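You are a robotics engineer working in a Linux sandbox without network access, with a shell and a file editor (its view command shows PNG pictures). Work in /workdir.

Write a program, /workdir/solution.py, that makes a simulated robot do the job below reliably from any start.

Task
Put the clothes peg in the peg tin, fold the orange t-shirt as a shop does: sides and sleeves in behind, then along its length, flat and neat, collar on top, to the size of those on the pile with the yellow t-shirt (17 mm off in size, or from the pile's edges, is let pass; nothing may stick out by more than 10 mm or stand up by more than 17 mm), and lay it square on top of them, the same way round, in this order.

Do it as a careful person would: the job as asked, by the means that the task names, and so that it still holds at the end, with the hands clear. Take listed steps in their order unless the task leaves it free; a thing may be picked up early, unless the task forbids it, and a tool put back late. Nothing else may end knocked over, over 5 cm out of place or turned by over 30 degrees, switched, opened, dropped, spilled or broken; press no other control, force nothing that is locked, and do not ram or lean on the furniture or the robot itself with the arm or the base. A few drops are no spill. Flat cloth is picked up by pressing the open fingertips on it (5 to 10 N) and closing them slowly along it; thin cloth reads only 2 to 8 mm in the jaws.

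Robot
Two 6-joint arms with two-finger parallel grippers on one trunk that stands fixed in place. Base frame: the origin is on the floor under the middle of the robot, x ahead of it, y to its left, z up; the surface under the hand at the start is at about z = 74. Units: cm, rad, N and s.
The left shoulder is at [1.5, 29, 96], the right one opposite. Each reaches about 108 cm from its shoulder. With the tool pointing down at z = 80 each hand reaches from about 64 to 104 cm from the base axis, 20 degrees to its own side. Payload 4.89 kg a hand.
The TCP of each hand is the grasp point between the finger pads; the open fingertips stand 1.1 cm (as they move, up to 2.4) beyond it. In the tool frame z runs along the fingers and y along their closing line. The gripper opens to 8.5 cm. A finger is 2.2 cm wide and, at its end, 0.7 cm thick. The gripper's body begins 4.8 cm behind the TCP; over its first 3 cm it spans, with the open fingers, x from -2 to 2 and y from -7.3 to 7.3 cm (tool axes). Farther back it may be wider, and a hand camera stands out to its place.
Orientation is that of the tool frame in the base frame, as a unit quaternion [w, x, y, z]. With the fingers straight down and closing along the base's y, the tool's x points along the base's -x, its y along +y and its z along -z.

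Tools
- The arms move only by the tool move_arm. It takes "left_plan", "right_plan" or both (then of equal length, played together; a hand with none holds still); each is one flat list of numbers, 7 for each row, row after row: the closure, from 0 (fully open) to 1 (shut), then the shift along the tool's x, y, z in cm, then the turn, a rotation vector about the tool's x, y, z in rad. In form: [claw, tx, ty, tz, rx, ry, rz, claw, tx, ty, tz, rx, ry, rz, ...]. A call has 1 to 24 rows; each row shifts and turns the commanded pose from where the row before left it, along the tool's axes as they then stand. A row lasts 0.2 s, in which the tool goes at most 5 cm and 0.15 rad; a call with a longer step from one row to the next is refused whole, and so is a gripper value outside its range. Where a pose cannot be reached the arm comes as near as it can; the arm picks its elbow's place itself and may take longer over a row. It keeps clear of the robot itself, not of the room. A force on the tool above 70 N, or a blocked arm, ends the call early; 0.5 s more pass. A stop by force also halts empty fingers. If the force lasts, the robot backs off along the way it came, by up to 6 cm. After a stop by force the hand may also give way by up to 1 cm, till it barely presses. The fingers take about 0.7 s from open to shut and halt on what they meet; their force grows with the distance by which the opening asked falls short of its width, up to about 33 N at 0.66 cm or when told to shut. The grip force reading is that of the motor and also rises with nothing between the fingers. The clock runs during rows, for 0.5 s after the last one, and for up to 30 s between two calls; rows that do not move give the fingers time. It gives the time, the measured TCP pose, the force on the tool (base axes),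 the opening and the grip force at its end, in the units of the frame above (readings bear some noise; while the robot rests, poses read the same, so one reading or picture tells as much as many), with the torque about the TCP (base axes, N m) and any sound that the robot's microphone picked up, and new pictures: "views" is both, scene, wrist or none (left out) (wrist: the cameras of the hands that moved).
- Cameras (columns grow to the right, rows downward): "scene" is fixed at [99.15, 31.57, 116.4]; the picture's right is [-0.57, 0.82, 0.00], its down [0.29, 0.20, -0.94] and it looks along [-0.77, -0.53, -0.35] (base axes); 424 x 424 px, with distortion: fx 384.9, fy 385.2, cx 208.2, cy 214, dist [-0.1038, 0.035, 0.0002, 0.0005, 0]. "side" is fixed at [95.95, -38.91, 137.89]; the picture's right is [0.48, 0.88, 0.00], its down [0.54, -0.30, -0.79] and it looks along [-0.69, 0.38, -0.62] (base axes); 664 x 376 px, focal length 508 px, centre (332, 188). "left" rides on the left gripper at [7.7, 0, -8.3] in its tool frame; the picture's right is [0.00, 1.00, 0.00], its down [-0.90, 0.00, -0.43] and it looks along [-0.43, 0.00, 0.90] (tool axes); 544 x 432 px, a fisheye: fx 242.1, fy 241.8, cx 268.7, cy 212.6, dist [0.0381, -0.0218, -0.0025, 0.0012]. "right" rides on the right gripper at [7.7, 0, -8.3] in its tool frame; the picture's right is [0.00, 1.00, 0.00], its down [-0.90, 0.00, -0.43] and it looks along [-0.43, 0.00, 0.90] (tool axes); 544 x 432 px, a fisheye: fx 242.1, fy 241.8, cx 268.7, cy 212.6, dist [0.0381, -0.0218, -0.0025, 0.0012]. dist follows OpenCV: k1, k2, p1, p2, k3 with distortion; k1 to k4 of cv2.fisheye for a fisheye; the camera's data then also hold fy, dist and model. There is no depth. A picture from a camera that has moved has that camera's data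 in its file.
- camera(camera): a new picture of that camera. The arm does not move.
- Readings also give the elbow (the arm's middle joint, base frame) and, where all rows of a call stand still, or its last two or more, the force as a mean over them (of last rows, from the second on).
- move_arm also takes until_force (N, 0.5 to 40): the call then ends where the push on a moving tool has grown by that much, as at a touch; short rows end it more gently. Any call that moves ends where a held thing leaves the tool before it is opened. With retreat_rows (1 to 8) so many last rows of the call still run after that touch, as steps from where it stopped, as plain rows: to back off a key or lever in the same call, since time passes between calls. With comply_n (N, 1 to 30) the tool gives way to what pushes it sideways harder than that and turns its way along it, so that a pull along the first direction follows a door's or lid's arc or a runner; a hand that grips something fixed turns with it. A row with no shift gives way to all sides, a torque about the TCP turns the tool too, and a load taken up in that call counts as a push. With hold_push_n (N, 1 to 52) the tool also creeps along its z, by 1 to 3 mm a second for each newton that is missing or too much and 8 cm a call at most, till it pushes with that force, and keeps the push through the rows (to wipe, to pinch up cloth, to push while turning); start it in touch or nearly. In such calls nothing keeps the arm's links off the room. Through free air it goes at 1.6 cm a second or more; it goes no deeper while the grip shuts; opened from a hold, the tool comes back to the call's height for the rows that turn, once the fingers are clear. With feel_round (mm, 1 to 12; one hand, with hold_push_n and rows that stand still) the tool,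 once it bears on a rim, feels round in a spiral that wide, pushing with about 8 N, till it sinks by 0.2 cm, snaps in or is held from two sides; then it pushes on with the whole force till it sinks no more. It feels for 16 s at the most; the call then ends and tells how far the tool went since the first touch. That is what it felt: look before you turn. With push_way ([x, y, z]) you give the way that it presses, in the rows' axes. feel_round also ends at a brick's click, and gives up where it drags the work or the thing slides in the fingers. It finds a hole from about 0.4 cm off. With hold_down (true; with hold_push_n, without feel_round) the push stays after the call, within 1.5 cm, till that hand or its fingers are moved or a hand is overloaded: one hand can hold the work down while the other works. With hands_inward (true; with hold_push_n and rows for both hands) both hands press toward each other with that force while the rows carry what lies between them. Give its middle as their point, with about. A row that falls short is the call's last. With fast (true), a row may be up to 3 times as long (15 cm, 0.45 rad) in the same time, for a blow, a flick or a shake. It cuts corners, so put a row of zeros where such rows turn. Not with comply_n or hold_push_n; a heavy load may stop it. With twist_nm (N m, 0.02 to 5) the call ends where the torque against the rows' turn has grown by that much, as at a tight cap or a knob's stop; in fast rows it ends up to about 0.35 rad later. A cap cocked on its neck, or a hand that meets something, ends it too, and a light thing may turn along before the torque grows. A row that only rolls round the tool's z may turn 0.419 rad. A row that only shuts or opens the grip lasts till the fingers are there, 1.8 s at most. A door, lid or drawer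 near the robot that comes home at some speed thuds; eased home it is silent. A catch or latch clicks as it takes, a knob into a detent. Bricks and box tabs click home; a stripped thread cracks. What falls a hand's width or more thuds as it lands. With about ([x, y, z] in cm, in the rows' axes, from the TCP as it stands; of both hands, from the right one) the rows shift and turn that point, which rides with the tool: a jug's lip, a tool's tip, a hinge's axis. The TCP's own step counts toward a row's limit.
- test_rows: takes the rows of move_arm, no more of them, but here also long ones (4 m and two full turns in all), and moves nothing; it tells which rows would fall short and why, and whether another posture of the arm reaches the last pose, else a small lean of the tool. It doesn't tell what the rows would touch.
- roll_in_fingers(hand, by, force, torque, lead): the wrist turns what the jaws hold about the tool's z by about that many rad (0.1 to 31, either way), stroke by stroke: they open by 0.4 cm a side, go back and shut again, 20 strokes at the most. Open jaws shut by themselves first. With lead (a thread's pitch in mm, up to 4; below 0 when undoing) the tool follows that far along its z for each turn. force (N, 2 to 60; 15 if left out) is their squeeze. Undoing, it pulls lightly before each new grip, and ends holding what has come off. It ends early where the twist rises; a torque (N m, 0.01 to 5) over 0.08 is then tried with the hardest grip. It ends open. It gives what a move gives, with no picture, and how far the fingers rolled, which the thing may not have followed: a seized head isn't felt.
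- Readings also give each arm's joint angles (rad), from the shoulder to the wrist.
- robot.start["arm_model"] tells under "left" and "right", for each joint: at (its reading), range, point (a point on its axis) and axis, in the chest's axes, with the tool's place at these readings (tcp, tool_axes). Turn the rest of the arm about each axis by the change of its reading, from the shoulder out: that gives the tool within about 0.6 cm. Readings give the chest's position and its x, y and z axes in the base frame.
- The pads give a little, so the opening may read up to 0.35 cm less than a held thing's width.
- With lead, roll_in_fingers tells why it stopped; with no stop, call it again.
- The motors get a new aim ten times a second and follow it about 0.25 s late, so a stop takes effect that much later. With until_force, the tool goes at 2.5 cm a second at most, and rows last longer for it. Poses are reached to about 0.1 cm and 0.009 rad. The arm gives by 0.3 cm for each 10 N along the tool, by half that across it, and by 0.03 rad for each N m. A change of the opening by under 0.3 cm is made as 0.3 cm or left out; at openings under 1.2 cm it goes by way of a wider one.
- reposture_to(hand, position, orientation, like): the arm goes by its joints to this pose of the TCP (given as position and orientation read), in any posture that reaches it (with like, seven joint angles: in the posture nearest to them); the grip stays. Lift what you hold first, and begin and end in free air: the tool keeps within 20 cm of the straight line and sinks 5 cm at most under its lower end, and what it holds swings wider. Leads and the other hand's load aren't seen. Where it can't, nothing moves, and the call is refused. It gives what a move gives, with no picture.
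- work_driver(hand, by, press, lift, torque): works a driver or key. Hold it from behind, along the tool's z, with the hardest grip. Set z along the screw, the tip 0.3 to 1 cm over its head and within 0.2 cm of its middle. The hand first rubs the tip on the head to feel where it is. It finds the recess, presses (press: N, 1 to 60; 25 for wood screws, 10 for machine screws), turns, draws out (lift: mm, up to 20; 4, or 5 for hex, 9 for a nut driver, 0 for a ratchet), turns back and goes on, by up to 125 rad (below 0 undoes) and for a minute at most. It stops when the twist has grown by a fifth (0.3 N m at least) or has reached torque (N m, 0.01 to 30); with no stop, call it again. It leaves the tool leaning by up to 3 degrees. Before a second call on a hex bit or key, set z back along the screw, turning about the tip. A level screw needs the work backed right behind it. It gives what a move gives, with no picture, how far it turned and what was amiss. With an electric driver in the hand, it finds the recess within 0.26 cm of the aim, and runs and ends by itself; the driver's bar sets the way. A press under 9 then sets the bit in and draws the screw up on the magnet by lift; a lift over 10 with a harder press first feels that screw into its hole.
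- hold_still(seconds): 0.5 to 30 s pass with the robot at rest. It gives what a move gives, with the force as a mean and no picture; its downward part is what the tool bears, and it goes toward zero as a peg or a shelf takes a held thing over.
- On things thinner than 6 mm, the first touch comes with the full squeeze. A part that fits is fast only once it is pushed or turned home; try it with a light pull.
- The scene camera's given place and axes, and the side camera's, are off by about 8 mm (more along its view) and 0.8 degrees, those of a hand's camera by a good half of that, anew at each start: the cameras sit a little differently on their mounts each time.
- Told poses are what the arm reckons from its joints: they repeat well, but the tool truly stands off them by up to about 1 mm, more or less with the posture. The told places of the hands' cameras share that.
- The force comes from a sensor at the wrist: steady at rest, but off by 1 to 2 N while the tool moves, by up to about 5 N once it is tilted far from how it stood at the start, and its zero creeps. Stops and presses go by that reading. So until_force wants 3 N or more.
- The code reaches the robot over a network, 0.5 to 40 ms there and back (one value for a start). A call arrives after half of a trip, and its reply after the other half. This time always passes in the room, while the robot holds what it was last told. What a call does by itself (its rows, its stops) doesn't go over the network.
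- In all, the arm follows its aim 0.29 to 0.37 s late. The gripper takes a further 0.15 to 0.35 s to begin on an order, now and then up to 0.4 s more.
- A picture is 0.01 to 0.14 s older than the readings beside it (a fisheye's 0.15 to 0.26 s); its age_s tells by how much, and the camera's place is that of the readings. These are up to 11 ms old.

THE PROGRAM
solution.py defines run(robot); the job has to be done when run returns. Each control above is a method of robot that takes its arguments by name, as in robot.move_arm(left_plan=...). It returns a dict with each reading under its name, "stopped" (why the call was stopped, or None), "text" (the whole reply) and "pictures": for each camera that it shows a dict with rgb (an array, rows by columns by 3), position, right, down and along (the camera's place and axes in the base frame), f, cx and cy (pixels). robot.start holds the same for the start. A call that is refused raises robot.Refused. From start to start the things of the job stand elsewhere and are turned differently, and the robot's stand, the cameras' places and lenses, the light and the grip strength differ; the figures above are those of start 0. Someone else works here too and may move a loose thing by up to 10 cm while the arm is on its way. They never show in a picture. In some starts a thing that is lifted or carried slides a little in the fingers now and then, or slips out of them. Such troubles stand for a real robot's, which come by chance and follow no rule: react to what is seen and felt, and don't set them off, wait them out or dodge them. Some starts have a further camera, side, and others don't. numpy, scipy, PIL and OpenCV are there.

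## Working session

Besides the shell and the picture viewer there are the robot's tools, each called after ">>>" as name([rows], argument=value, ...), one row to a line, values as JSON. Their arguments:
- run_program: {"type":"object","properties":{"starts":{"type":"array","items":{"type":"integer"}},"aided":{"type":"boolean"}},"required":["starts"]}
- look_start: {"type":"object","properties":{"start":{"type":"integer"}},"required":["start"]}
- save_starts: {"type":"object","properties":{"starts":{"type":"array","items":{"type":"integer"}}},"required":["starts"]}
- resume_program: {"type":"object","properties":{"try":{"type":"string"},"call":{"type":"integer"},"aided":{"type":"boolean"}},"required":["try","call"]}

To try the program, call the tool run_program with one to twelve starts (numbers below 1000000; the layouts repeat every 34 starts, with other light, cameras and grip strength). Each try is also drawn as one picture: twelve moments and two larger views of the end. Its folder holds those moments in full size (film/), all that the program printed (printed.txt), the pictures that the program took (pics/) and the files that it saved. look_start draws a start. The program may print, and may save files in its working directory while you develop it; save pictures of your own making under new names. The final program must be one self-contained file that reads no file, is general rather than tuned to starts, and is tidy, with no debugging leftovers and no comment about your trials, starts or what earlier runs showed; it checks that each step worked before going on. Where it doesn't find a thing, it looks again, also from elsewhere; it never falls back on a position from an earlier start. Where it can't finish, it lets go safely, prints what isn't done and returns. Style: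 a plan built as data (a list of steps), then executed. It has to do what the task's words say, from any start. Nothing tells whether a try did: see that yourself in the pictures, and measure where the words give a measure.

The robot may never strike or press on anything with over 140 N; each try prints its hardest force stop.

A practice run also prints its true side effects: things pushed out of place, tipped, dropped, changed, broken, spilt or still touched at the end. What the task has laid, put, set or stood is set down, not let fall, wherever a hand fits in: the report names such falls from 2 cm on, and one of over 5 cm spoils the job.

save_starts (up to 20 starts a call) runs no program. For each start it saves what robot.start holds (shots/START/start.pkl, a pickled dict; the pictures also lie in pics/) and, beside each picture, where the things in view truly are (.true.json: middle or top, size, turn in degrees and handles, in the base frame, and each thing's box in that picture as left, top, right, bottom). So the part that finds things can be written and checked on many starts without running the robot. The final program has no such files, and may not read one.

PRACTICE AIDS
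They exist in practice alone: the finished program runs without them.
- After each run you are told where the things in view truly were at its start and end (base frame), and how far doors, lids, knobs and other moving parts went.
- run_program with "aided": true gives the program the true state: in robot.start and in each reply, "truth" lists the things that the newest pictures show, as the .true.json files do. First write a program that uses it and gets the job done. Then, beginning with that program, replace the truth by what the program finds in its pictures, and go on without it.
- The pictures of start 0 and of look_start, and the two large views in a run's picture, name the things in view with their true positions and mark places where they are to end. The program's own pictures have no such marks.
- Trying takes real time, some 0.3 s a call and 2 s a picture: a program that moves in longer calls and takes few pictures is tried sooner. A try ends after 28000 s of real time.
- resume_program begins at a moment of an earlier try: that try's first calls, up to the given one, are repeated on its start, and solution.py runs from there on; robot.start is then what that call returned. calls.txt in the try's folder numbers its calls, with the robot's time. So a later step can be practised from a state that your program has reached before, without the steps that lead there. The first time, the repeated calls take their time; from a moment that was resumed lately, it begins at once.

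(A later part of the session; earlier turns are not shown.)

```bash
cd /workdir; cat src/a_arms.py src/b_pictures.py
```

```text
"""Puts the clothes peg in its tin, folds the orange t-shirt as a shop does and lays it on the pile.

Lengths are in cm and in the base frame; angles are in degrees unless said otherwise.
"""
import itertools
from collections import namedtuple
from functools import partial

import cv2
import numpy as np
from scipy import ndimage, optimize
from scipy.spatial.transform import Rotation

TABLE = 74.0
UP = np.array([0.0, 0.0, 1.0])


class Trouble(Exception):
    """A step did not work out."""


class Missed(Trouble):
    """A step did not get hold of the cloth, which lies as it did."""


# ---------------------------------------------------------------- geometry

def norm(v):
    return np.linalg.norm(v, axis=-1)


def unit(v):
    return np.asarray(v, float) / (norm(v)[..., None] + 1e-12)


def heading(degrees):
    return np.array([np.cos(np.radians(degrees)), np.sin(np.radians(degrees))])


def bearing(v):
    return np.degrees(np.arctan2(v[1], v[0]))


def across(v):
    """The level vector turned a quarter to the left."""
    return np.array([-v[1], v[0]])


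def wrap(degrees):
    return (degrees + 180.0) % 360.0 - 180.0


def at(xy, z):
    return np.array([xy[0], xy[1], z], float)


def turned(rotvec):
    return Rotation.from_rotvec(rotvec).as_matrix()


def spaced(corners, step):
    """Points along a line through the corners, about a step apart."""
    corners = np.asarray(corners, float)
    return np.vstack([np.linspace(a, b, max(1, round(norm(b - a) / step)), endpoint=False)
                      for a, b in zip(corners, corners[1:])] + [corners[-1:]])


def mirrored(half):
    """The whole of an outline from its left half."""
    half = np.asarray(half, float)
    return np.vstack([half, half[::-1] * (1, -1)])


class Frame:
    """A place and a direction on the table; its coordinates run ahead and to the left."""

    def __init__(self, origin, angle):
        self.origin, self.angle = np.asarray(origin, float), wrap(angle)
        self.ahead = heading(angle)
        self.left = across(self.ahead)

    def world(self, local):
        return self.origin + np.asarray(local, float) @ [self.ahead, self.left]

    def local(self, xy):
        return (np.asarray(xy, float) - self.origin) @ np.transpose([self.ahead, self.left])

    def moved(self, ahead, left=0.0, turn=0.0):
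        return Frame(self.world((ahead, left)), self.angle + turn)


# ---------------------------------------------------------------- the arms

HANDS = ("left", "right")
SIDE = {"left": 1, "right": -1}
OTHER = {"left": "right", "right": "left"}
SHOULDER = {"left": np.array([6.0, 42.0, 96.0]), "right": np.array([6.0, -42.0, 96.0])}
UPPER_ARM, FOREARM, WRIST_OFFSET, WRIST_LINK, HAND_LENGTH = 42.5, 39.2, 13.4, 10.0, 24.2
FINGER_TIP = 2.4                          # how far the nearly shut fingertips stand beyond the TCP
CAMERA = np.array([7.7, 0.0, -10.7])      # from the fingertips, in the tool's axes
FULL_OPENING = 8.5
HELD = 0.1                                # the least opening that tells of something in the jaws
ROW_SHIFT, ROW_TURN, ROWS_PER_CALL = 4.8, 0.145, 24
BALL_RADII = np.array([1.8, 1.5, 3.0, 4.0, 4.0, 4.0, *[4.2] * 9, 6.0, *[7.5] * 6])

# Spare reach, wrist roll, the wrist's distance from the nearer shoulder's axis, and balls that cover camera, hand and arm.
Posture = namedtuple("Posture", "spare roll room balls")


def pointing_down(yaw):
    """Tool axes with the fingers down; at yaw 0 they close along y and the camera is on the robot's side."""
    return turned(np.radians(yaw) * UP) @ np.diag([-1.0, 1.0, -1.0])


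def leaned(axes, degrees, toward):
    """The tool's axes with the fingers swung toward a level direction."""
    return turned(np.multiply.outer(np.radians(degrees), (toward[1], -toward[0], 0.0))) @ axes


def yaw_of(axes):
    """The yaw that the tool has once it is stood upright."""
    slant = norm(axes[:2, 2])
    upright = leaned(axes, -np.degrees(np.arctan2(slant, -axes[2, 2])), unit(axes[:2, 2]))
    return bearing(-upright[:2, 0])


def outward_of(hand, xy):
    return unit(xy[:2] - SHOULDER[hand][:2])


def posture(hand, tip, axes):
    """How the arm stands at a pose, or at each of an array of poses."""
    def between(a, b, shares):
        return [a + share * (b - a) for share in shares]

    wrist = tip - (HAND_LENGTH + FINGER_TIP) * axes[..., 2]
    spoke = wrist - SHOULDER[hand]
    pan = np.arctan2(spoke[..., 1], spoke[..., 0]) + SIDE[hand] * np.arcsin(np.minimum(1, WRIST_OFFSET / norm(spoke[..., :2])))
    out = np.stack([np.cos(pan), np.sin(pan), 0 * pan], -1)
    inward = SIDE[hand] * np.cross(out, UP)
    link = unit(SIDE[hand] * np.cross(inward, axes[..., 2]))
    inner = wrist - WRIST_LINK * link
    forearm_end = inner - WRIST_OFFSET * inward
    chord = forearm_end - SHOULDER[hand]
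    foot = np.minimum((UPPER_ARM ** 2 - FOREARM ** 2) / norm(chord) + norm(chord), 2 * UPPER_ARM)[..., None] / 2
    elbow = SHOULDER[hand] + foot * unit(chord) + np.sqrt(UPPER_ARM ** 2 - foot ** 2) * SIDE[hand] * np.cross(inward, unit(chord))
    balls = [tip + axes @ CAMERA, *between(tip, wrist, (0.11, 0.3, 0.45, 0.64, 0.83)), *between(wrist, inner, (0, 0.5, 1)),
             *between(inner, forearm_end, (0.5, 1)), *between(forearm_end, elbow, (0.2, 0.4, 0.6, 0.8, 1)),
             *between(elbow + WRIST_OFFSET * inward, SHOULDER[hand] + WRIST_OFFSET * inward, np.linspace(0, 1, 6))]
    roll = np.arctan2(-(link * axes[..., 1]).sum(-1), -(link * axes[..., 0]).sum(-1))
    room = np.min([norm((wrist - shoulder)[..., :2]) for shoulder in SHOULDER.values()], 0)
    return Posture(UPPER_ARM + FOREARM - norm(chord), np.degrees(roll), room, np.stack(balls, -2))


def gap(first, second):
    """The clear distance between two arms, given by their balls."""
    return (norm(first[..., :, None, :] - second[..., None, :, :]) - BALL_RADII[:, None] - BALL_RADII).min((-1, -2))


def strain(hand, xy, closing=None):
    """About how many tens of degrees the hand has to lean to work at places; to pinch it leans only across its closing line."""
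    spokes = xy - SHOULDER[hand][:2]
    gain = 6.0 if closing is None else 1.0 + 3.3 * np.abs(spokes @ across(closing)) / norm(spokes)
    cramp = np.maximum(0, 42 - norm(spokes)) / 6 + np.maximum(0, 40 - norm(xy - SHOULDER[OTHER[hand]][:2])) / 4
    return np.maximum(0, norm(spokes) - 88) / gain + cramp


def reachable(hand, tip, axes):
    """The pose with the tool leaned as little as it takes to keep the arm from stretching or cramping."""
    tried = leaned(axes, sorted(range(74, -75, -2), key=abs), outward_of(hand, tip))
    arm = posture(hand, tip, tried)
    fine = tried[(arm.spare >= 1.8) & (arm.room >= 33)]
    if not len(fine):
        raise Trouble(f"the {hand} hand does not reach {np.round(tip)}")
    return tip + UP * norm(fine[0][:2, 2]), fine[0]


class Arms:
    """Moves the fingertips of one or both hands through points of the base frame."""

    def __init__(self, robot):
        self.robot = robot
        self.reading = robot.start
        self.aim = {hand: self.measured(hand) for hand in HANDS}
        self.opening = {hand: self.width(hand) if self.width(hand) > 1.4 else 0.0 for hand in HANDS}

    def measured(self, hand):
        w, x, y, z = self.reading[hand + "_orientation"]
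        axes = Rotation.from_quat([x, y, z, w]).as_matrix()
        return np.array(self.reading[hand + "_position"]) + FINGER_TIP * axes[:, 2], axes

    def tip(self, hand):
        return self.aim[hand][0]

    def axes(self, hand):
        return self.aim[hand][1]

    def width(self, hand):
        return self.reading[hand + "_gripper_width"]

    def holds(self, hand):
        return self.opening[hand] == 0 and self.width(hand) >= HELD

    def force(self, hand):
        return np.array(self.reading.get(hand + "_mean force", self.reading[hand + "_force"]))

    def move(self, paths, step=ROW_SHIFT, rest=0, **options):
        """Plays, for each hand, a list of (tip, axes, opening); what is None or left out stays as it is."""
        states = {hand: [(*self.aim[hand], self.opening[hand])] for hand in paths}
        for points in zip(*paths.values()):
            legs = {}
            for hand, point in zip(paths, points):
                start = states[hand][-1]
                goal = [old if new is None else new for old, new in zip(start, (*point, None, None, None))]
                legs[hand] = (start, goal, Rotation.from_matrix(start[1].T @ goal[1]).as_rotvec())
            count = int(np.ceil(max(max((norm(b[0] - a[0]) + FINGER_TIP * norm(turn[:2])) / step, norm(turn) / ROW_TURN, 1)
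                                    for a, b, turn in legs.values())))
            for hand, (a, b, turn) in legs.items():
                states[hand] += [(a[0] + s * (b[0] - a[0]), a[1] @ turned(s * turn), a[2] + s * (b[2] - a[2]))
                                 for s in np.arange(1, count + 1) / count]
        self.play({hand: chain + chain[-1:] * rest for hand, chain in states.items()}, **options)

    def play(self, states, **options):
        """Sends the states after the first as rows; where the arms fall a little short, they go on from there."""
        now = {hand: chain[:ROWS_PER_CALL + 1] for hand, chain in states.items()}
        later = {hand: chain[ROWS_PER_CALL + 1:] for hand, chain in states.items()}
        plans = {hand + "_plan": [float(v) for a, b in zip(chain, chain[1:]) for v in self.row(a, b)] for hand, chain in now.items()}
        try:
            self.reading = self.robot.move_arm(**plans, **options)
        except self.robot.Refused as refusal:
            raise Trouble(f"a move was refused: {refusal}")
        stopped = self.reading["stopped"]
        off_course = stopped or "out of reach" in self.reading["text"]
        for hand, chain in now.items():
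            self.aim[hand], self.opening[hand] = self.measured(hand) if off_course else chain[-1][:2], chain[-1][2]
        if stopped and "until_force" in options:
            return
        if stopped or any(norm(self.tip(hand) - chain[-1][0]) > 5 for hand, chain in now.items()):
            raise Trouble(f"a move ended early: {stopped or 'out of reach'}")
        if any(later.values()):
            self.move(later, **options)

    @staticmethod
    def row(a, b):
        shift = (b[0] - FINGER_TIP * b[1][:, 2]) - (a[0] - FINGER_TIP * a[1][:, 2])
        closure = np.clip(1 - b[2] / FULL_OPENING, 0, 1)
        return [closure, *(a[1].T @ shift), *Rotation.from_matrix(a[1].T @ b[1]).as_rotvec()]

    def travel(self, goals, **options):
        """Takes hands through free air to (tip, axes, opening), rolling the way that their wrists allow."""
        paths = {}
        for hand, (tip, axes, *opening) in goals.items():
            here, there = self.aim[hand], (tip, axes)
            roll = posture(hand, *there).roll - posture(hand, *here).roll
            turn = wrap(yaw_of(axes) - yaw_of(here[1]))
            turn += 360 * round((roll - turn) / 360)
            middle = (here[0] + tip) / 2
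            middle[2] = max(middle[2], min(max(here[0][2], tip[2]), TABLE + 17))
            slant = (here[1][:2, 2] + axes[:2, 2]) / 2
            halfway = leaned(pointing_down(yaw_of(here[1]) + turn / 2), np.degrees(np.arcsin(norm(slant))), unit(slant))
            paths[hand] = [(*reachable(hand, middle, halfway), *opening), there]
        self.move(paths, **options)

    def picture(self, hand):
        return self.robot.camera(camera=hand)["pictures"][hand]


# ---------------------------------------------------------------- pictures

class Grid:
    """A square patch of the table as an image: rows run along x, columns along y."""

    def __init__(self, centre, radius, per_cm):
        self.origin = np.asarray(centre, float)[:2] - radius
        self.per_cm = per_cm
        self.size = int(2 * radius * per_cm) + 1
        self.places = self.xy(np.moveaxis(np.indices((self.size, self.size)), 0, -1))

    def xy(self, cells):
        return self.origin + np.asarray(cells, float) / self.per_cm

    def sample(self, image, xy, outside=0.0):
        cells = (np.reshape(xy, (-1, 2)) - self.origin).T * self.per_cm
        return ndimage.map_coordinates(image, cells, output=float, order=1, cval=outside).reshape(np.shape(xy)[:-1])

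    def morphed(self, mask, operation, cm):
        side = 2 * int(round(cm * self.per_cm)) + 1
        return cv2.morphologyEx(mask.astype(np.uint8), operation, cv2.getStructuringElement(cv2.MORPH_ELLIPSE, (side, side))) > 0

    def opened(self, mask, cm):
        return self.morphed(mask, cv2.MORPH_OPEN, cm)

    def grown(self, mask, cm):
        return self.morphed(mask, cv2.MORPH_DILATE, cm)

    def usual(self, image, cm):
        """The median of what lies within so many cm."""
        coarse = ndimage.median_filter(image[::self.per_cm, ::self.per_cm], 2 * int(cm) + 1)
        return cv2.resize(coarse, image.shape)

    def depth(self, mask):
        """The distance to the mask's outline, above zero inside it."""
        return (ndimage.distance_transform_edt(mask) - ndimage.distance_transform_edt(~mask) + 0.5 - mask) / self.per_cm

    def area(self, mask):
        return mask.sum() / self.per_cm ** 2

    def blobs(self, mask, least):
        """The connected parts of at least so many square cm, with their holes filled."""
        labels, _ = ndimage.label(mask)
        sizes = np.bincount(labels.ravel())[1:]
        return [ndimage.binary_fill_holes(labels == i + 1) for i in np.flatnonzero(sizes >= least * self.per_cm ** 2)]

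    def outline(self, mask):
        """The mask's outline, anticlockwise."""
        contours, _ = cv2.findContours(mask.astype(np.uint8), cv2.RETR_EXTERNAL, cv2.CHAIN_APPROX_NONE)
        return self.xy(max(contours, key=len)[:, 0, ::-1])


class View:
    """A picture of a hand camera, with the error of its mount (shift and turn, in its own axes) taken out."""

    def __init__(self, picture, mount, opening=FULL_OPENING):
        self.picture, self.opening = picture, opening
        told = np.array([picture["right"], picture["down"], picture["along"]], float).T
        self.position = np.array(picture["position"]) + told @ mount[:3]
        self.axes = told @ turned(mount[3:])

    def plan(self, grid, z):
        """The picture as seen from straight above on the level z, and where neither lens rim nor gripper hides it."""
        p, k = self.picture, self.picture["dist"]
        x, y, depth = np.moveaxis((np.insert(grid.places, 2, z, 2) - self.position) @ self.axes, -1, 0)
        radius = np.hypot(x, y) + 1e-9
        angle = np.minimum(np.arctan2(radius, depth), 1.5)
        scale = angle * np.polyval([k[3], k[2], k[1], k[0], 1.0], angle ** 2) / radius
        right, down = np.float32(p["f"] * x * scale), np.float32(p["fy"] * y * scale)
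        image = cv2.remap(p["rgb"], right + np.float32(p["cx"]), down + np.float32(p["cy"]), cv2.INTER_LINEAR)
        aside = np.abs(right)
        fingers = (down > 26) & (aside > 8.6 * self.opening if self.opening > 2 else (aside < 65) | (down > 45 + 0.55 * aside))
        return image, (np.hypot(right, down) < 262) & (down > 2 - p["cy"]) & (down < 135) & ~fingers

    def onto(self, points, z):
        """Where the rays through points meet the level z."""
        rays = points - self.position
        return self.position[:2] + rays[..., :2] * (z - self.position[2]) / rays[..., 2:]


def grain_matches(grid, first, second):
    """Spots of the table's grain in two plans: where each shows them, and how sharply in each direction."""
    (a, a_valid), (b, b_valid) = first, second
    half, search = int(3.5 * grid.per_cm), int(2.2 * grid.per_cm)
    rim = half + search
    usable = ndimage.minimum_filter(a_valid & b_valid, 2 * half + 1)
    for r, c in itertools.product(range(rim, grid.size - rim, half), repeat=2):
        if not usable[r, c]:
            continue
        score = cv2.matchTemplate(b[r - rim:r + rim + 1, c - rim:c + rim + 1],
                                  a[r - half:r + half + 1, c - half:c + half + 1], cv2.TM_CCOEFF_NORMED)
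        i, j = np.unravel_index(score.argmax(), score.shape)
        if score[i, j] < 0.55 or min(i, j) == 0 or max(i, j) == 2 * search:
            continue
        s = score[i - 1:i + 2, j - 1:j + 2].astype(float)
        twist = (s[0, 2] + s[2, 0] - s[0, 0] - s[2, 2]) / 4
        bend = np.array([[2 * s[1, 1] - s[0, 1] - s[2, 1], twist], [twist, 2 * s[1, 1] - s[1, 0] - s[1, 2]]])
        if np.linalg.eigvalsh(bend)[0] > 0.002:
            fine = np.linalg.solve(bend, [s[2, 1] - s[0, 1], s[1, 2] - s[1, 0]]) / 2
            yield grid.xy((r, c)), grid.xy(fine + (r + i - search, c + j - search)), np.linalg.cholesky(bend).T


def calibrated_mounts(pictures, centre):
    """The errors of both hand cameras' mounts that make their (hand, picture) of the table agree."""
    grid = Grid(centre, 38, 4)
    views, plans = [View(picture, np.zeros(6)) for _, picture in pictures], []
    for view in views:
        image, valid = view.plan(grid, TABLE)
        grey = np.log(image.astype(np.float32).mean(2) + 8)
        detail = cv2.GaussianBlur(grey, (0, 0), 0.8) - cv2.GaussianBlur(grey, (0, 0), 4)
        steep = norm(grid.places - view.position[:2]) < 1.1 * (view.position[2] - TABLE)
        plans.append((np.clip(detail, -0.05, 0.05), valid & steep))
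    pairs = []
    for pair in itertools.combinations(range(len(views)), 2):
        found = [np.array(part) for part in zip(*grain_matches(grid, plans[pair[0]], plans[pair[1]]))]
        if found:
            rays = [(np.insert(xy, 2, TABLE, 1) - views[k].position) @ views[k].axes for k, xy in zip(pair, found)]
            pairs.append((pair, rays, found[2]))

    def misfit(values):
        mounts = dict(zip(HANDS, values.reshape(2, 6)))
        trial = [View(picture, mounts[hand]) for hand, picture in pictures]
        parts = [0.02 * values / np.tile([0.5, 0.5, 0.5, 0.01, 0.01, 0.01], 2)]
        for pair, rays, weight in pairs:
            a, b = (trial[k].onto(trial[k].position + ray @ trial[k].axes.T, TABLE) for k, ray in zip(pair, rays))
            parts.append(np.einsum("nij,nj->ni", weight, a - b).ravel())
        return np.concatenate(parts)

    values = np.zeros(12)
    for scale in (0.2, 0.06, 0.02):
        values = optimize.least_squares(misfit, values, loss="cauchy", f_scale=scale, x_scale="jac", max_nfev=25).x
    return dict(zip(HANDS, values.reshape(2, 6)))


def tints(image):
    """Redness, yellowness and brightness, on a logarithmic scale."""
    red, green, blue = np.moveaxis(np.log(cv2.GaussianBlur(image.astype(np.float32), (0, 0), 0.7) + 6), -1, 0)
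    return np.stack([red - green, green - blue, green], -1)


class Colours:
    """How the colours of a view's plan differ from those of the bare table, whose front edge is given."""

    def __init__(self, view, edge, grid, z):
        wide = Grid(view.position, 32, 1)
        image, valid = view.plan(wide, TABLE)
        tint = tints(image)[valid & (edge.local(wide.places)[..., 0] > 1)]
        wood = tint[(np.abs(tint[:, :2] - (0.13, 0.33)) < (0.23, 0.33)).all(1) & (tint[:, 2] > 3.8)]
        image, self.valid = view.plan(grid, z)
        reference = np.median(wood, 0) if len(wood) > 50 else (0.15, 0.3, 5.0)
        self.red, self.yellow, self.light = np.moveaxis(tints(image) - reference, -1, 0)
        self.orange = np.minimum(self.red - 0.5 * self.yellow, self.red + 0.05)
        self.on_table = edge.local(grid.places)[..., 0] > 0.3
        self.view, self.grid, self.z = view, grid, z

    def cloth(self):
        """All that is orange, even where glare pales it; its blurred rim counts from half of the strength nearby."""
        faint = self.valid & (self.orange > np.where(self.on_table, 0.065, 0.2))
        nearby = ndimage.maximum_filter(self.orange, int(1.6 * self.grid.per_cm))
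        rim = self.grid.grown(self.grid.opened(~faint, 0.6), 0.5)
        return self.grid.opened(faint & ~(rim & (self.orange < 0.45 * nearby)), 0.2)

    def yellow_cloth(self):
        return self.valid & (self.yellow > 0.38) & (self.orange < -0.1)

    def green(self):
        return self.valid & (self.red < -0.33) & (self.yellow > -0.45) & (self.yellow > 0.6 * self.red)

    def white_or_blue(self):
        return self.valid & (self.red < 0.08) & (self.yellow < -0.08)

    def bare(self):
        return (self.red > -0.22) & (self.yellow < 0.42) & (self.light > -1.35) & (self.orange < 0.17)

    def plain(self):
        """What has the table's colour and does not stand out from its surroundings."""
        layers = ((self.red, 0.1), (self.yellow, 0.13), (self.light, 0.45))
        return np.all([np.abs(layer - self.grid.usual(layer, 5)) < most for layer, most in layers], 0) & self.bare()


def height_map(views, grid, levels):
    """For each place, the level at which two views of the cloth's weave agree best."""
    def blurred(image, cm):
        return cv2.GaussianBlur(image, (0, 0), cm * grid.per_cm)

    def weave(view, z):
        grey = np.log(view.plan(grid, z)[0].astype(np.float32).mean(2) + 8)
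        detail = blurred(grey, 0.08) - blurred(grey, 0.5)
        return detail / np.sqrt(blurred(detail ** 2, 0.5) + 1e-5)

    return levels[np.argmax([blurred(weave(views[0], z) * weave(views[1], z), 0.9) for z in levels], 0)]
```

```bash
cd /workdir; cat src/c_finding.py src/d_handling.py
```

```text
# ---------------------------------------------------------------- finding things

# The flat shirt: ahead from the middle of its neck toward the hem, and to the left.
SHIRT_LENGTH, BODY_HALF = 42.6, 16.0
NECK_POINT, SHOULDER_POINT, CUFF_TOP, CUFF_BOTTOM, ARMPIT = np.array(
    [(-1.6, 5.5), (2.7, 13.5), (8.5, 23.0), (16.3, 20.0), (15.8, 15.7)])
SHIRT_OUTLINE = mirrored([(0, 0), NECK_POINT, SHOULDER_POINT, CUFF_TOP, CUFF_BOTTOM, ARMPIT, (SHIRT_LENGTH, BODY_HALF)])
# A folded shirt: ahead from its middle toward the collar, and to the left, in halves of its length and width.
FOLDED_OUTLINE = mirrored([(0.88, 0), (0.91, 0.35), (1.0, 0.57), (0.87, 0.68), (0.8, 1.0), (-0.9, 0.95), (-0.98, 0.85), (-1.0, 0)])

TIN_SIDE = 11.0

Pile = namedtuple("Pile", "frame length width top")


class Shape:
    """The orange shirt's silhouette on the table."""

    def __init__(self, grid, mask, face_up=False):
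        self.grid, self.mask, self.face_up = grid, mask, face_up
        self.depths = grid.depth(mask)
        self.outline = grid.outline(mask)
        self.centre = grid.places[mask].mean(0)
        self.area = grid.area(mask)

    def depth(self, xy):
        return self.grid.sample(self.depths, xy, -10.0)

    def edge(self, start, direction):
        """The last of the cloth along a ray."""
        points = start + np.arange(0, 30, 0.1)[:, None] * direction
        inside = np.flatnonzero(self.depth(points) > 0)
        if not len(inside):
            raise Trouble("the shirt does not lie where it should")
        return points[inside[-1]]

    def fitted(self, frame, model):
        """The frame, moved so that points given in it lie on the outline, and how far inside each then is."""
        def misfit(change):
            return self.depth(frame.moved(*change).world(model))

        change = np.zeros(3)
        for scale in (2.0, 0.4):
            change = optimize.least_squares(misfit, change, loss="cauchy", f_scale=scale, x_scale=(1, 1, 3)).x
        return frame.moved(*change), misfit(change)


def find_shirt(colours, near):
    """The orange thing nearest to a place, or None."""
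    grid = colours.grid
    blobs = [blob for blob in grid.blobs(colours.cloth(), 70) if np.percentile(colours.orange[blob], 80) > 0.15]
    if not blobs:
        return None
    mask = min(blobs, key=lambda blob: np.percentile(norm(grid.places[blob] - near), 20))
    return Shape(grid, mask, grid.area(grid.opened(mask & colours.white_or_blue(), 0.3)) > 4)


def find_edge(views, shirt):
    """The table's front edge: a frame on it whose ahead points into the table."""
    grid = Grid(shirt - (18, 0), 36, 4)
    steps = []
    for view in views:
        image, valid = view.plan(grid, TABLE)
        step = ndimage.gaussian_filter(tints(image) * (3, 2, 1), (1.2, 2, 0), order=(1, 0, 0))
        steps.append(np.where(ndimage.minimum_filter(valid, 7), np.minimum(norm(step), 0.06), np.nan))
    steps = np.ma.masked_invalid(steps)
    agreed = steps.sum(0).filled(0) / np.maximum(steps.count(0), 4)
    line = spaced([(0, -30), (0, 30)], 0.5)
    frames = [Frame(shirt, angle).moved(-back) for angle in np.arange(-12, 12.1, 1) for back in np.arange(5, 50, 0.25)]
    strengths = np.percentile(grid.sample(agreed, np.array([frame.world(line) for frame in frames])), 35, axis=1)
    backs = np.array([frame.local(shirt)[0] for frame in frames])
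    nearest = backs[strengths > 0.6 * strengths.max()].min()
    return frames[np.argmax(strengths * (backs < nearest + 2.5))]


def find_tin(colours):
    """A frame on the middle of the green tin, along one of its sides, or None."""
    for blob in colours.grid.blobs(colours.green(), 25):
        middle, sides, angle = cv2.minAreaRect(np.float32(colours.grid.places[blob]))
        if 8.5 < min(sides) and max(sides) < 18:
            return Frame(middle, angle)
    return None


def find_peg(plans, near):
    """A frame on the peg, ahead along it, or None: a short bar, yellower than the table, with plain table on three sides."""
    grid = plans[0].grid
    tans, others = [], []
    for colours in plans:
        shirt = grid.grown(grid.opened(colours.cloth(), 1.3), 0.5)
        other = ~(colours.on_table & colours.bare()) & ~shirt
        tan = np.clip(colours.yellow - grid.usual(colours.yellow, 4.5), 0, 0.2)
        tans.append(np.where(colours.valid, tan * ~shirt * (np.abs(colours.orange) < 0.2) * (colours.light > -1.5), np.nan))
        others.append(np.where(colours.valid, np.where(other, 0.2, tan * ~shirt), np.nan))
    tan, other = (np.float32(np.ma.masked_invalid(layers).mean(0).filled(unseen)) for layers, unseen in ((tans, 0), (others, 0.2)))
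    likely = np.exp(-(norm(grid.places - near) / 45) ** 2)
    patch = Grid((0, 0), 8, grid.per_cm)

    def mean(image, part):
        return cv2.filter2D(image, -1, np.float32(part / part.sum()))

    best, peg = 0.065, None
    for angle in range(-90, 90, 5):
        along, aside = np.moveaxis(Frame((0, 0), angle).local(patch.places), -1, 0)
        round_it = [(np.abs(along) < 4) & (np.abs(way * aside - 2.4) < 0.9) for way in (1, -1)]
        round_it += [(np.abs(way * along - 6) < 1.5) & (np.abs(aside) < 1) for way in (1, -1)]
        second = np.sort([mean(other, part) for part in round_it], 0)[2]
        score = (mean(tan, (np.abs(along) < 3.8) & (np.abs(aside) < 0.9)) - 1.5 * second) * likely
        if score.max() > best:
            best, peg = score.max(), Frame(grid.places[np.unravel_index(score.argmax(), score.shape)], angle)
    return peg


def find_pile(plans, known=None):
    """The yellow shirt on its pile, ahead toward its collar, or None; a known pile gives its size and height."""
    sights, guess = [], None
    for colours in plans:
        grid = colours.grid
        mask = max(grid.blobs(colours.yellow_cloth(), 40), key=np.sum, default=None)
        if mask is None:
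            continue
        hidden = grid.grown(~colours.valid | grid.opened(colours.cloth(), 1.8), 0.8)
        outline = grid.outline(mask)[::3]
        sights.append((colours.view, np.insert(outline[grid.sample(hidden, outline, 1) < 0.5], 2, colours.z, 1)))
        if guess is None or grid.area(mask) > guess[0]:
            guess = grid.area(mask), grid.places[mask].mean(0)
    if sum(len(points) for _, points in sights) < 40:
        return None
    model = Grid((0, 0), 20, 10)
    usual = np.array([21.9, 18.0, TABLE + 4.2] if known is None else known[1:])
    inside = np.zeros((model.size, model.size), np.uint8)
    cv2.fillPoly(inside, [np.int32(np.round((FOLDED_OUTLINE * usual[:2] / 2 - model.origin) * model.per_cm))[:, ::-1]], 1)
    depths = model.depth(inside > 0)

    def misfit(values):
        points = np.vstack([view.onto(seen, values[5] - 0.8) for view, seen in sights])
        local = Frame(values[:2], values[2]).local(points) * usual[:2] / values[3:5]
        return np.append(model.sample(depths, local, -8.0), (values[3:] - usual) * (1 if known is None else 30))

    starts = [(*guess[1], angle) for angle in range(0, 360, 45)]
    if known is not None:
        starts = [(*known.frame.origin, known.frame.angle), (*guess[1], known.frame.angle)]
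    fit = min((optimize.least_squares(misfit, (*start, *usual), loss="soft_l1", f_scale=0.2, x_scale=(1, 1, 5, 1, 1, 1))
               for start in starts), key=lambda fit: fit.cost)
    if np.median(np.abs(fit.fun)) > 0.4:
        return None
    return Pile(Frame(fit.x[:2], fit.x[2]), *fit.x[3:])


def find_hem(shape):
    """A frame on the middle of the hem, ahead out of the shirt, or None: a straight end between two square corners."""
    model = spaced([(-10, BODY_HALF), (0, BODY_HALF), (0, -BODY_HALF), (-10, -BODY_HALF)], 1.0)
    corners = cv2.approxPolyDP(np.float32(shape.outline), 1.2, True)[:, 0]
    best, hem = 0.55, None
    for a, b in zip(corners, np.roll(corners, -1, 0)):
        if norm(b - a) > 12:
            side = Frame((a + b) / 2, bearing(b - a) - 90)
            spare = abs(BODY_HALF - norm(b - a) / 2)
            for shift in (0, spare, -spare):
                frame, misfit = shape.fitted(side.moved(0, shift), model)
                close = np.exp(-(misfit / 2.0) ** 2)
                score = min(close[:8].mean(), close[-8:].mean()) * close[8:-8].mean()
                if score > best:
                    best, hem = score, frame
    return hem


def find_flat_shirt(shape):
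    """The frame of the shirt if it lies open from hem to neck, else None."""
    hem = find_hem(shape)
    if hem is None:
        return None
    body = spaced([(22, BODY_HALF), (SHIRT_LENGTH, BODY_HALF), (SHIRT_LENGTH, -BODY_HALF), (22, -BODY_HALF)], 2.0)
    neck = spaced(mirrored([(0, 0), NECK_POINT, (NECK_POINT + SHOULDER_POINT) / 2])[[2, 1, 0, 4, 3]], 0.7)
    frame, misfit = shape.fitted(hem.moved(-SHIRT_LENGTH), np.vstack([body, neck]))
    if np.percentile(np.abs(misfit), 85) > 1.6 or shape.depth(frame.world(spaced([(5, 11), (5, -11)], 2))).min() < 0:
        return None
    return frame


def straightened(shape, frame, stations):
    """The frame, moved onto the middle line of a folded shirt, whose sides are taken at stations along it."""
    for _ in range(2):
        middles = [np.mean([frame.local(shape.edge(frame.world((s, 0)), way * frame.left))[1] for way in (1, -1)])
                   for s in stations]
        slope, offset = np.polyfit(stations, middles, 1)
        frame = frame.moved(0, offset, np.degrees(np.arctan(slope)))
    return frame


def half_widths(shape, frame, stations, ways=(1, -1)):
    """How far the cloth reaches to the left (1) and to the right (-1) at stations along a frame."""
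    return np.array([[way * frame.local(shape.edge(frame.world((s, 0)), way * frame.left))[1] for way in ways]
                     for s in stations])


# ---------------------------------------------------------------- handling cloth

# One fingertip stands on the cloth at the anchor; the other comes from outward of it and sweeps the cloth's end up to it.
# Of the two ways round that the hand can do so, the one nearer to yaw is preferred.
Bite = namedtuple("Bite", "anchor outward yaw")


def ways_to_bite(hand, bite):
    """Efforts, tool axes and balls of the easiest poses in reach whose fingertips are level and close about along outward."""
    leans, efforts, axes = np.arange(-40, 41, 4), [], []
    for swerve, flip in itertools.product(range(-40, 41, 8), (90, -90)):
        yaw = bearing(bite.outward) + flip
        efforts.extend(leans ** 2 / 20 + swerve ** 2 / 10 + 0.1 * abs(wrap(yaw - bite.yaw)))
        axes.extend(leaned(pointing_down(yaw + swerve), leans, heading(yaw + swerve)))
    efforts, axes = np.array(efforts), np.array(axes)
    arm = posture(hand, at(bite.anchor + 1.5 * bite.outward, TABLE + 3.5), axes)
    ways = np.flatnonzero((arm.spare >= 1.6) & (np.abs(arm.roll) < 155) & (arm.room > 31))
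    if not len(ways):
        raise Trouble(f"the {hand} hand cannot pinch at {np.round(bite.anchor)}")
    ways = ways[np.argsort(efforts[ways])[:200]]
    return efforts[ways], axes[ways], arm.balls[ways]


def easiest_axes(bites):
    """For each hand, the tool axes for its bite; two hands keep clear of each other."""
    efforts, axes, balls = zip(*(ways_to_bite(hand, bite) for hand, bite in bites.items()))
    chosen = [0]
    if len(bites) == 2:
        both = np.where([gap(left, balls[1]) > 1.8 for left in balls[0]], efforts[0][:, None] + efforts[1], np.inf)
        if np.isinf(both.min()):
            raise Trouble("the hands are in each other's way")
        chosen = np.unravel_index(both.argmin(), both.shape)
    return {hand: ways[index] for hand, ways, index in zip(bites, axes, chosen)}


def sweep_up(arms, bites, axes, opening, thickness, push):
    """Presses the open fingertips on the cloth and closes them along it."""
    spots, sweeps = {}, {}
    for hand, bite in bites.items():
        closing, pointing = axes[hand][:2, 1], axes[hand][:2, 2]
        sweeps[hand] = closing * np.sign(closing @ bite.outward)
        spots[hand] = at(bite.anchor + sweeps[hand] * opening / 2 + unit(pointing) * min(0.8, 3 * norm(pointing)),
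                         TABLE + thickness + 1.1 * norm(pointing))
    arms.travel({hand: (*reachable(hand, spots[hand] + 7 * UP, axes[hand]), opening) for hand in bites})
    arms.move({hand: [(spots[hand] + 3.5 * UP, axes[hand])] for hand in bites}, rest=1)
    unloaded = {hand: arms.force(hand)[2] for hand in bites}
    arms.move({hand: [(spots[hand] - 0.1 * UP,)] for hand in bites}, step=0.5, until_force=6)
    for _ in range(16):
        felt = {hand: arms.force(hand)[2] - unloaded[hand] for hand in bites}
        if all(abs(force - push) < 1.8 for force in felt.values()):
            break
        arms.move({hand: [(arms.tip(hand) + UP * (-0.25 if force < 1 else min((force - push) / 28, 0.5)),)]
                   for hand, force in felt.items()}, rest=1)
    rise = 0.02 * opening + 0.006 * opening ** 2   # the fingertips reach farther as they close
    widths = [*np.linspace(opening, 1.3, max(2, round(opening / 0.8)))[1:], 0.0]
    arms.move({hand: [(arms.tip(hand) + (1 - width / opening) * at(-sweeps[hand] * (opening - 0.3) / 2, rise), None, width)
                      for width in widths] for hand in bites}, rest=3)


def pinch(arms, bites, opening, thickness=0.2):
    """Takes the cloth; a hand that closes on nothing tries once more, wider and firmer."""
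    axes = easiest_axes(bites)
    sweep_up(arms, bites, axes, opening, thickness, 4.5)
    again = {hand: bite._replace(anchor=bite.anchor - 0.5 * bite.outward) for hand, bite in bites.items() if not arms.holds(hand)}
    if again:
        let_go(arms, dict.fromkeys(again, (0, 0)))
        sweep_up(arms, again, axes, opening + 1.2, thickness, 6.5)
    if not all(map(arms.holds, bites)):
        let_go(arms, {hand: 1.5 * bite.outward for hand, bite in bites.items()})
        raise Missed("the fingers did not get the cloth")


def check_held(arms, hands):
    for hand in hands:
        if not arms.holds(hand):
            raise Trouble(f"the cloth has slipped from the {hand} hand")


def let_go(arms, brushes, opening=2.6, rise=0.0):
    """Opens the fingers and takes them away, first by a level brush that lays the pinched end of the cloth down."""
    starts = {hand: arms.tip(hand) + UP * abs(arms.axes(hand)[2, 1]) * opening / 2 for hand in brushes}
    arms.move({hand: [(starts[hand], None, opening)] for hand in brushes})
    arms.move({hand: [reachable(hand, starts[hand] + at(brush, z - norm(arms.axes(hand)[:2, 2])), arms.axes(hand))
                      for z in (rise, 7)] for hand, brush in brushes.items()}, step=3)


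def bar_poses(frame, z, half, yaws, clear=2.2):
    """The poses of both hands at the ends of a level bar; their fingers point inward as far as the arms need."""
    for inward in range(0, 37, 3):
        poses = [reachable(hand, at(frame.world((0, SIDE[hand] * half)), z),
                           leaned(pointing_down(yaws[hand] + frame.angle), inward, -SIDE[hand] * frame.left))
                 for hand in HANDS]
        if gap(*(posture(hand, *pose).balls for hand, pose in zip(HANDS, poses))) > clear:
            return poses
    raise Trouble("the hands are in each other's way")


class Span:
    """Both hands as they hold the cloth: the two ends of a level bar, which is moved by a frame on its middle."""

    def __init__(self, arms):
        left, right = (arms.tip(hand)[:2] for hand in HANDS)
        self.arms, self.z = arms, arms.tip("left")[2]
        self.frame = Frame((left + right) / 2, bearing(left - right) - 90)
        self.half = norm(left - right) / 2
        self.yaws = {hand: yaw_of(arms.axes(hand)) - self.frame.angle for hand in HANDS}

    def move(self, stations, **options):
        """Goes through a list of (frame, height), turning by small steps."""
        path = []
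        for frame, z in stations:
            turn = wrap(frame.angle - self.frame.angle)
            for share in np.linspace(0, 1, int(abs(turn) / 15) + 2)[1:]:
                between = Frame(self.frame.origin + share * (frame.origin - self.frame.origin), self.frame.angle + share * turn)
                path.append(bar_poses(between, self.z + share * (z - self.z), self.half, self.yaws))
            self.frame, self.z = frame, z
        self.arms.move(dict(zip(HANDS, zip(*path))), **options)
        check_held(self.arms, HANDS)

    def tauten(self, most, pull=1.2):
        """Takes the hands apart till the cloth between them pulls, or to a half spacing of most."""
        def tension():
            self.move([(self.frame, self.z)], rest=2)
            return (self.arms.force("right") - self.arms.force("left"))[:2] @ self.frame.left / 2

        slack = tension()
        while self.half < most:
            self.half += 0.3
            if tension() - slack > pull:
                break
```

```bash
cd /workdir; cat src/e_table.py
```

```text
# ---------------------------------------------------------------- the work table

AHEAD, ASIDE = (1, 0), (0, 1)

# One of the hands has to get to the point, and to pinch there along closing unless that is None.
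Task = namedtuple("Task", "hands point closing")
# Both hands have to get, at once, so far ahead, so far to their sides and so high over the table.
Hold = namedtuple("Hold", "ahead aside height closing", defaults=[None])


def can_hold(frame, holds):
    cameras_outward = {hand: -90 * SIDE[hand] for hand in HANDS}
    try:
        return all(bar_poses(frame.moved(hold.ahead), TABLE + hold.height, hold.aside, cameras_outward, 5.0) for hold in holds)
    except Trouble:
        return False


class Bench:
    """The arms with their cameras, and what they have found out about the table."""

    def __init__(self, robot):
        self.arms = Arms(robot)
        self.mounts = {hand: np.zeros(6) for hand in HANDS}
        self.shirt = np.mean([self.arms.tip(hand)[:2] for hand in HANDS], 0)   # where it was last seen or laid
        self.edge = Frame(self.shirt - (22, 0), 0)
        self.peg = self.tin = self.pile = None
        self.pile_home = None                                                  # where the pile stood, if it had to be moved
        self.axis = None                                                       # the shirt's frame, once it lies flat
        self.area = self.free = None                                           # a grid, and where it shows nothing in the way
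        self.refuge = self.shirt, 10                                           # where to set down what is held, and from how high
        self.last_look = None, None

    def view(self, hand):
        return View(self.arms.picture(hand), self.mounts[hand], self.arms.width(hand))

    def colours(self, view, grid, z):
        return Colours(view, self.edge, grid, z)

    def parked(self, hand, target):
        """A pose off to the hand's own side, out of the other's way and view."""
        y = SIDE[hand] * max(SIDE[hand] * target[1] + 42, 16)
        return reachable(hand, at((np.clip(target[0] - 10, 48, 62), y), TABLE + 30), pointing_down(-15 * SIDE[hand]))

    def look(self, hand, target, height=48, yaw=0, opening=FULL_OPENING, park=True):
        """A view from so high over the target, or from as near to that as the arm gets."""
        if park and norm(self.arms.tip(OTHER[hand])[:2] - self.arms.tip(hand)[:2]) < 25:
            self.arms.travel({each: self.parked(each, self.arms.tip(hand)[:2] + (0, -20 * SIDE[each])) for each in HANDS})
        outward = outward_of(hand, target)
        for back in sorted(range(-30, 70, 3), key=abs):
            axes = leaned(pointing_down(yaw), np.degrees(np.arctan2(back, height)), outward)
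            tip = at(target - back * outward - 0.15 * height * heading(yaw), TABLE + height) - axes @ CAMERA
            arm = posture(hand, tip, axes)
            if arm.spare > 1.8 and arm.room > 33 and abs(arm.roll) < 165:
                break
        else:
            raise Trouble(f"the {hand} camera does not get over {np.round(target)}")
        goals = {hand: (tip, axes, opening)}
        if park:
            goals[OTHER[hand]] = self.parked(OTHER[hand], target)
        self.arms.travel(goals, rest=1)
        return self.view(hand)

    def nearer_hand(self, xy):
        return min(HANDS, key=lambda hand: norm(xy - SHOULDER[hand][:2]))

    def search(self, finder, near, what, height=48, hand=None):
        """What a finder makes of a view near a place; where it finds nothing, it gets views from elsewhere."""
        for offset, yaw in (((0, 0), 0), ((0, 0), 70), ((0, 16), 0), ((0, -16), 0), ((14, 0), 0), ((-10, 0), -70)):
            target = near + offset
            found = finder(self.look(hand or self.nearer_hand(target), target, height, yaw))
            if found is not None:
                return found
            height, hand = 48, None
        raise Trouble(f"the {what} is not to be seen")

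    def see_shirt(self, z=TABLE + 0.4):
        """The whole of the shirt's silhouette on a level; a new view is taken unless the arms stand as at the last one."""
        def finder(view):
            colours = self.colours(view, Grid(self.shirt, 40, 5), z)
            shape = find_shirt(colours, self.shirt)
            if shape is not None:
                self.shirt = shape.centre
                if not (colours.grid.grown(shape.mask, 0.6) & ~colours.valid).any():
                    self.last_look = self.arms.reading, view
                    return shape
            return None

        reading, view = self.last_look
        hand = "right" if z < TABLE + 3 else None
        return reading is self.arms.reading and finder(view) or self.search(finder, self.shirt, "orange shirt", 50, hand)

    def pile_in(self, view):
        return find_pile([self.colours(view, Grid(self.pile.frame.origin, 32, 6), self.pile.top - 0.8)], self.pile)

    def see_pile(self):
        self.pile = self.search(self.pile_in, self.pile.frame.origin, "pile", 42)

    def beside_things(self, margin):
        """The part of the area that is clear of the pile and the tin by a margin."""
        things = ((self.pile.frame, (self.pile.length / 2, self.pile.width / 2)), (self.tin, (TIN_SIDE / 2,) * 2))
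        return np.all([(np.abs(frame.local(self.area.places)) - half).max(-1) > margin for frame, half in things], 0)

    def map_table(self, views):
        """Notes where most views show the table bare, but for the things of the job."""
        self.area = Grid(self.edge.world((25, -5)), 70, 2)
        seen, taken = np.zeros((2, self.area.size, self.area.size))
        for view in views:
            colours = self.colours(view, self.area, TABLE)
            steep = norm(self.area.places - view.position[:2]) < 1.25 * (view.position[2] - TABLE)
            shown = steep & colours.on_table & ~self.area.grown(~colours.valid, 1)
            shirt = find_shirt(colours, self.shirt)
            seen += shown
            taken += shown & ~colours.plain() & (shirt is None or ~self.area.grown(shirt.mask, 3))
        self.free = (seen > 0) & ~self.area.opened(taken > 0.45 * seen, 0.3)
        self.free |= ~self.beside_things(3) | (norm(self.area.places - self.peg.origin) < 7)

    def room_for(self, footprint, tasks, holds, angles, edge_gaps):
        """The frame in which a footprint, given by its left half, lies best on the bare table and the hands work best."""
        footprint = np.vstack([spaced(footprint, 4) * (1, share) for share in np.linspace(-1, 1, 9)])
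        tasks = tasks + [Task([hand], (hold.ahead, SIDE[hand] * hold.aside), hold.closing) for hold in holds for hand in HANDS]
        clearance = self.area.depth(self.free & self.beside_things(0) | (self.edge.local(self.area.places)[..., 0] < 1))
        origins = self.edge.world(list(itertools.product(range(-8, 30), range(-50, 30))))
        costs = np.zeros((len(angles), len(origins)))
        for cost, angle in zip(costs, angles):
            turn = Frame((0, 0), self.edge.angle + angle)
            points = origins[:, None] + turn.world(footprint)
            gaps = self.edge.local(points)[..., 0].min(1)
            cost += 4 * np.maximum(0, 3 - self.area.sample(clearance, points).min(1)) ** 2
            cost += 1.5 * (gaps - np.clip(gaps, *edge_gaps)) ** 2 + 0.0006 * (angle - angles[0]) ** 2
            cost += 0.001 * norm(points.mean(1) - self.shirt) ** 2
            for hands, point, closing in tasks:
                places, line = origins + turn.world(point), None if closing is None else turn.world(closing)
                lean = np.min([strain(hand, places, line) for hand in hands], 0)
                cost += lean ** 2 + 40 * np.maximum(0, lean - 3.6) ** 2
        for _ in range(200):
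            i, j = np.unravel_index(costs.argmin(), costs.shape)
            frame = Frame(origins[j], self.edge.angle + angles[i])
            if can_hold(frame, holds):
                self.refuge = frame.world(footprint.mean(0)), 48
                return frame
            costs[i, norm(origins - origins[j]) < 2.1] = np.inf
        raise Trouble("there is no room for the shirt within reach")
```

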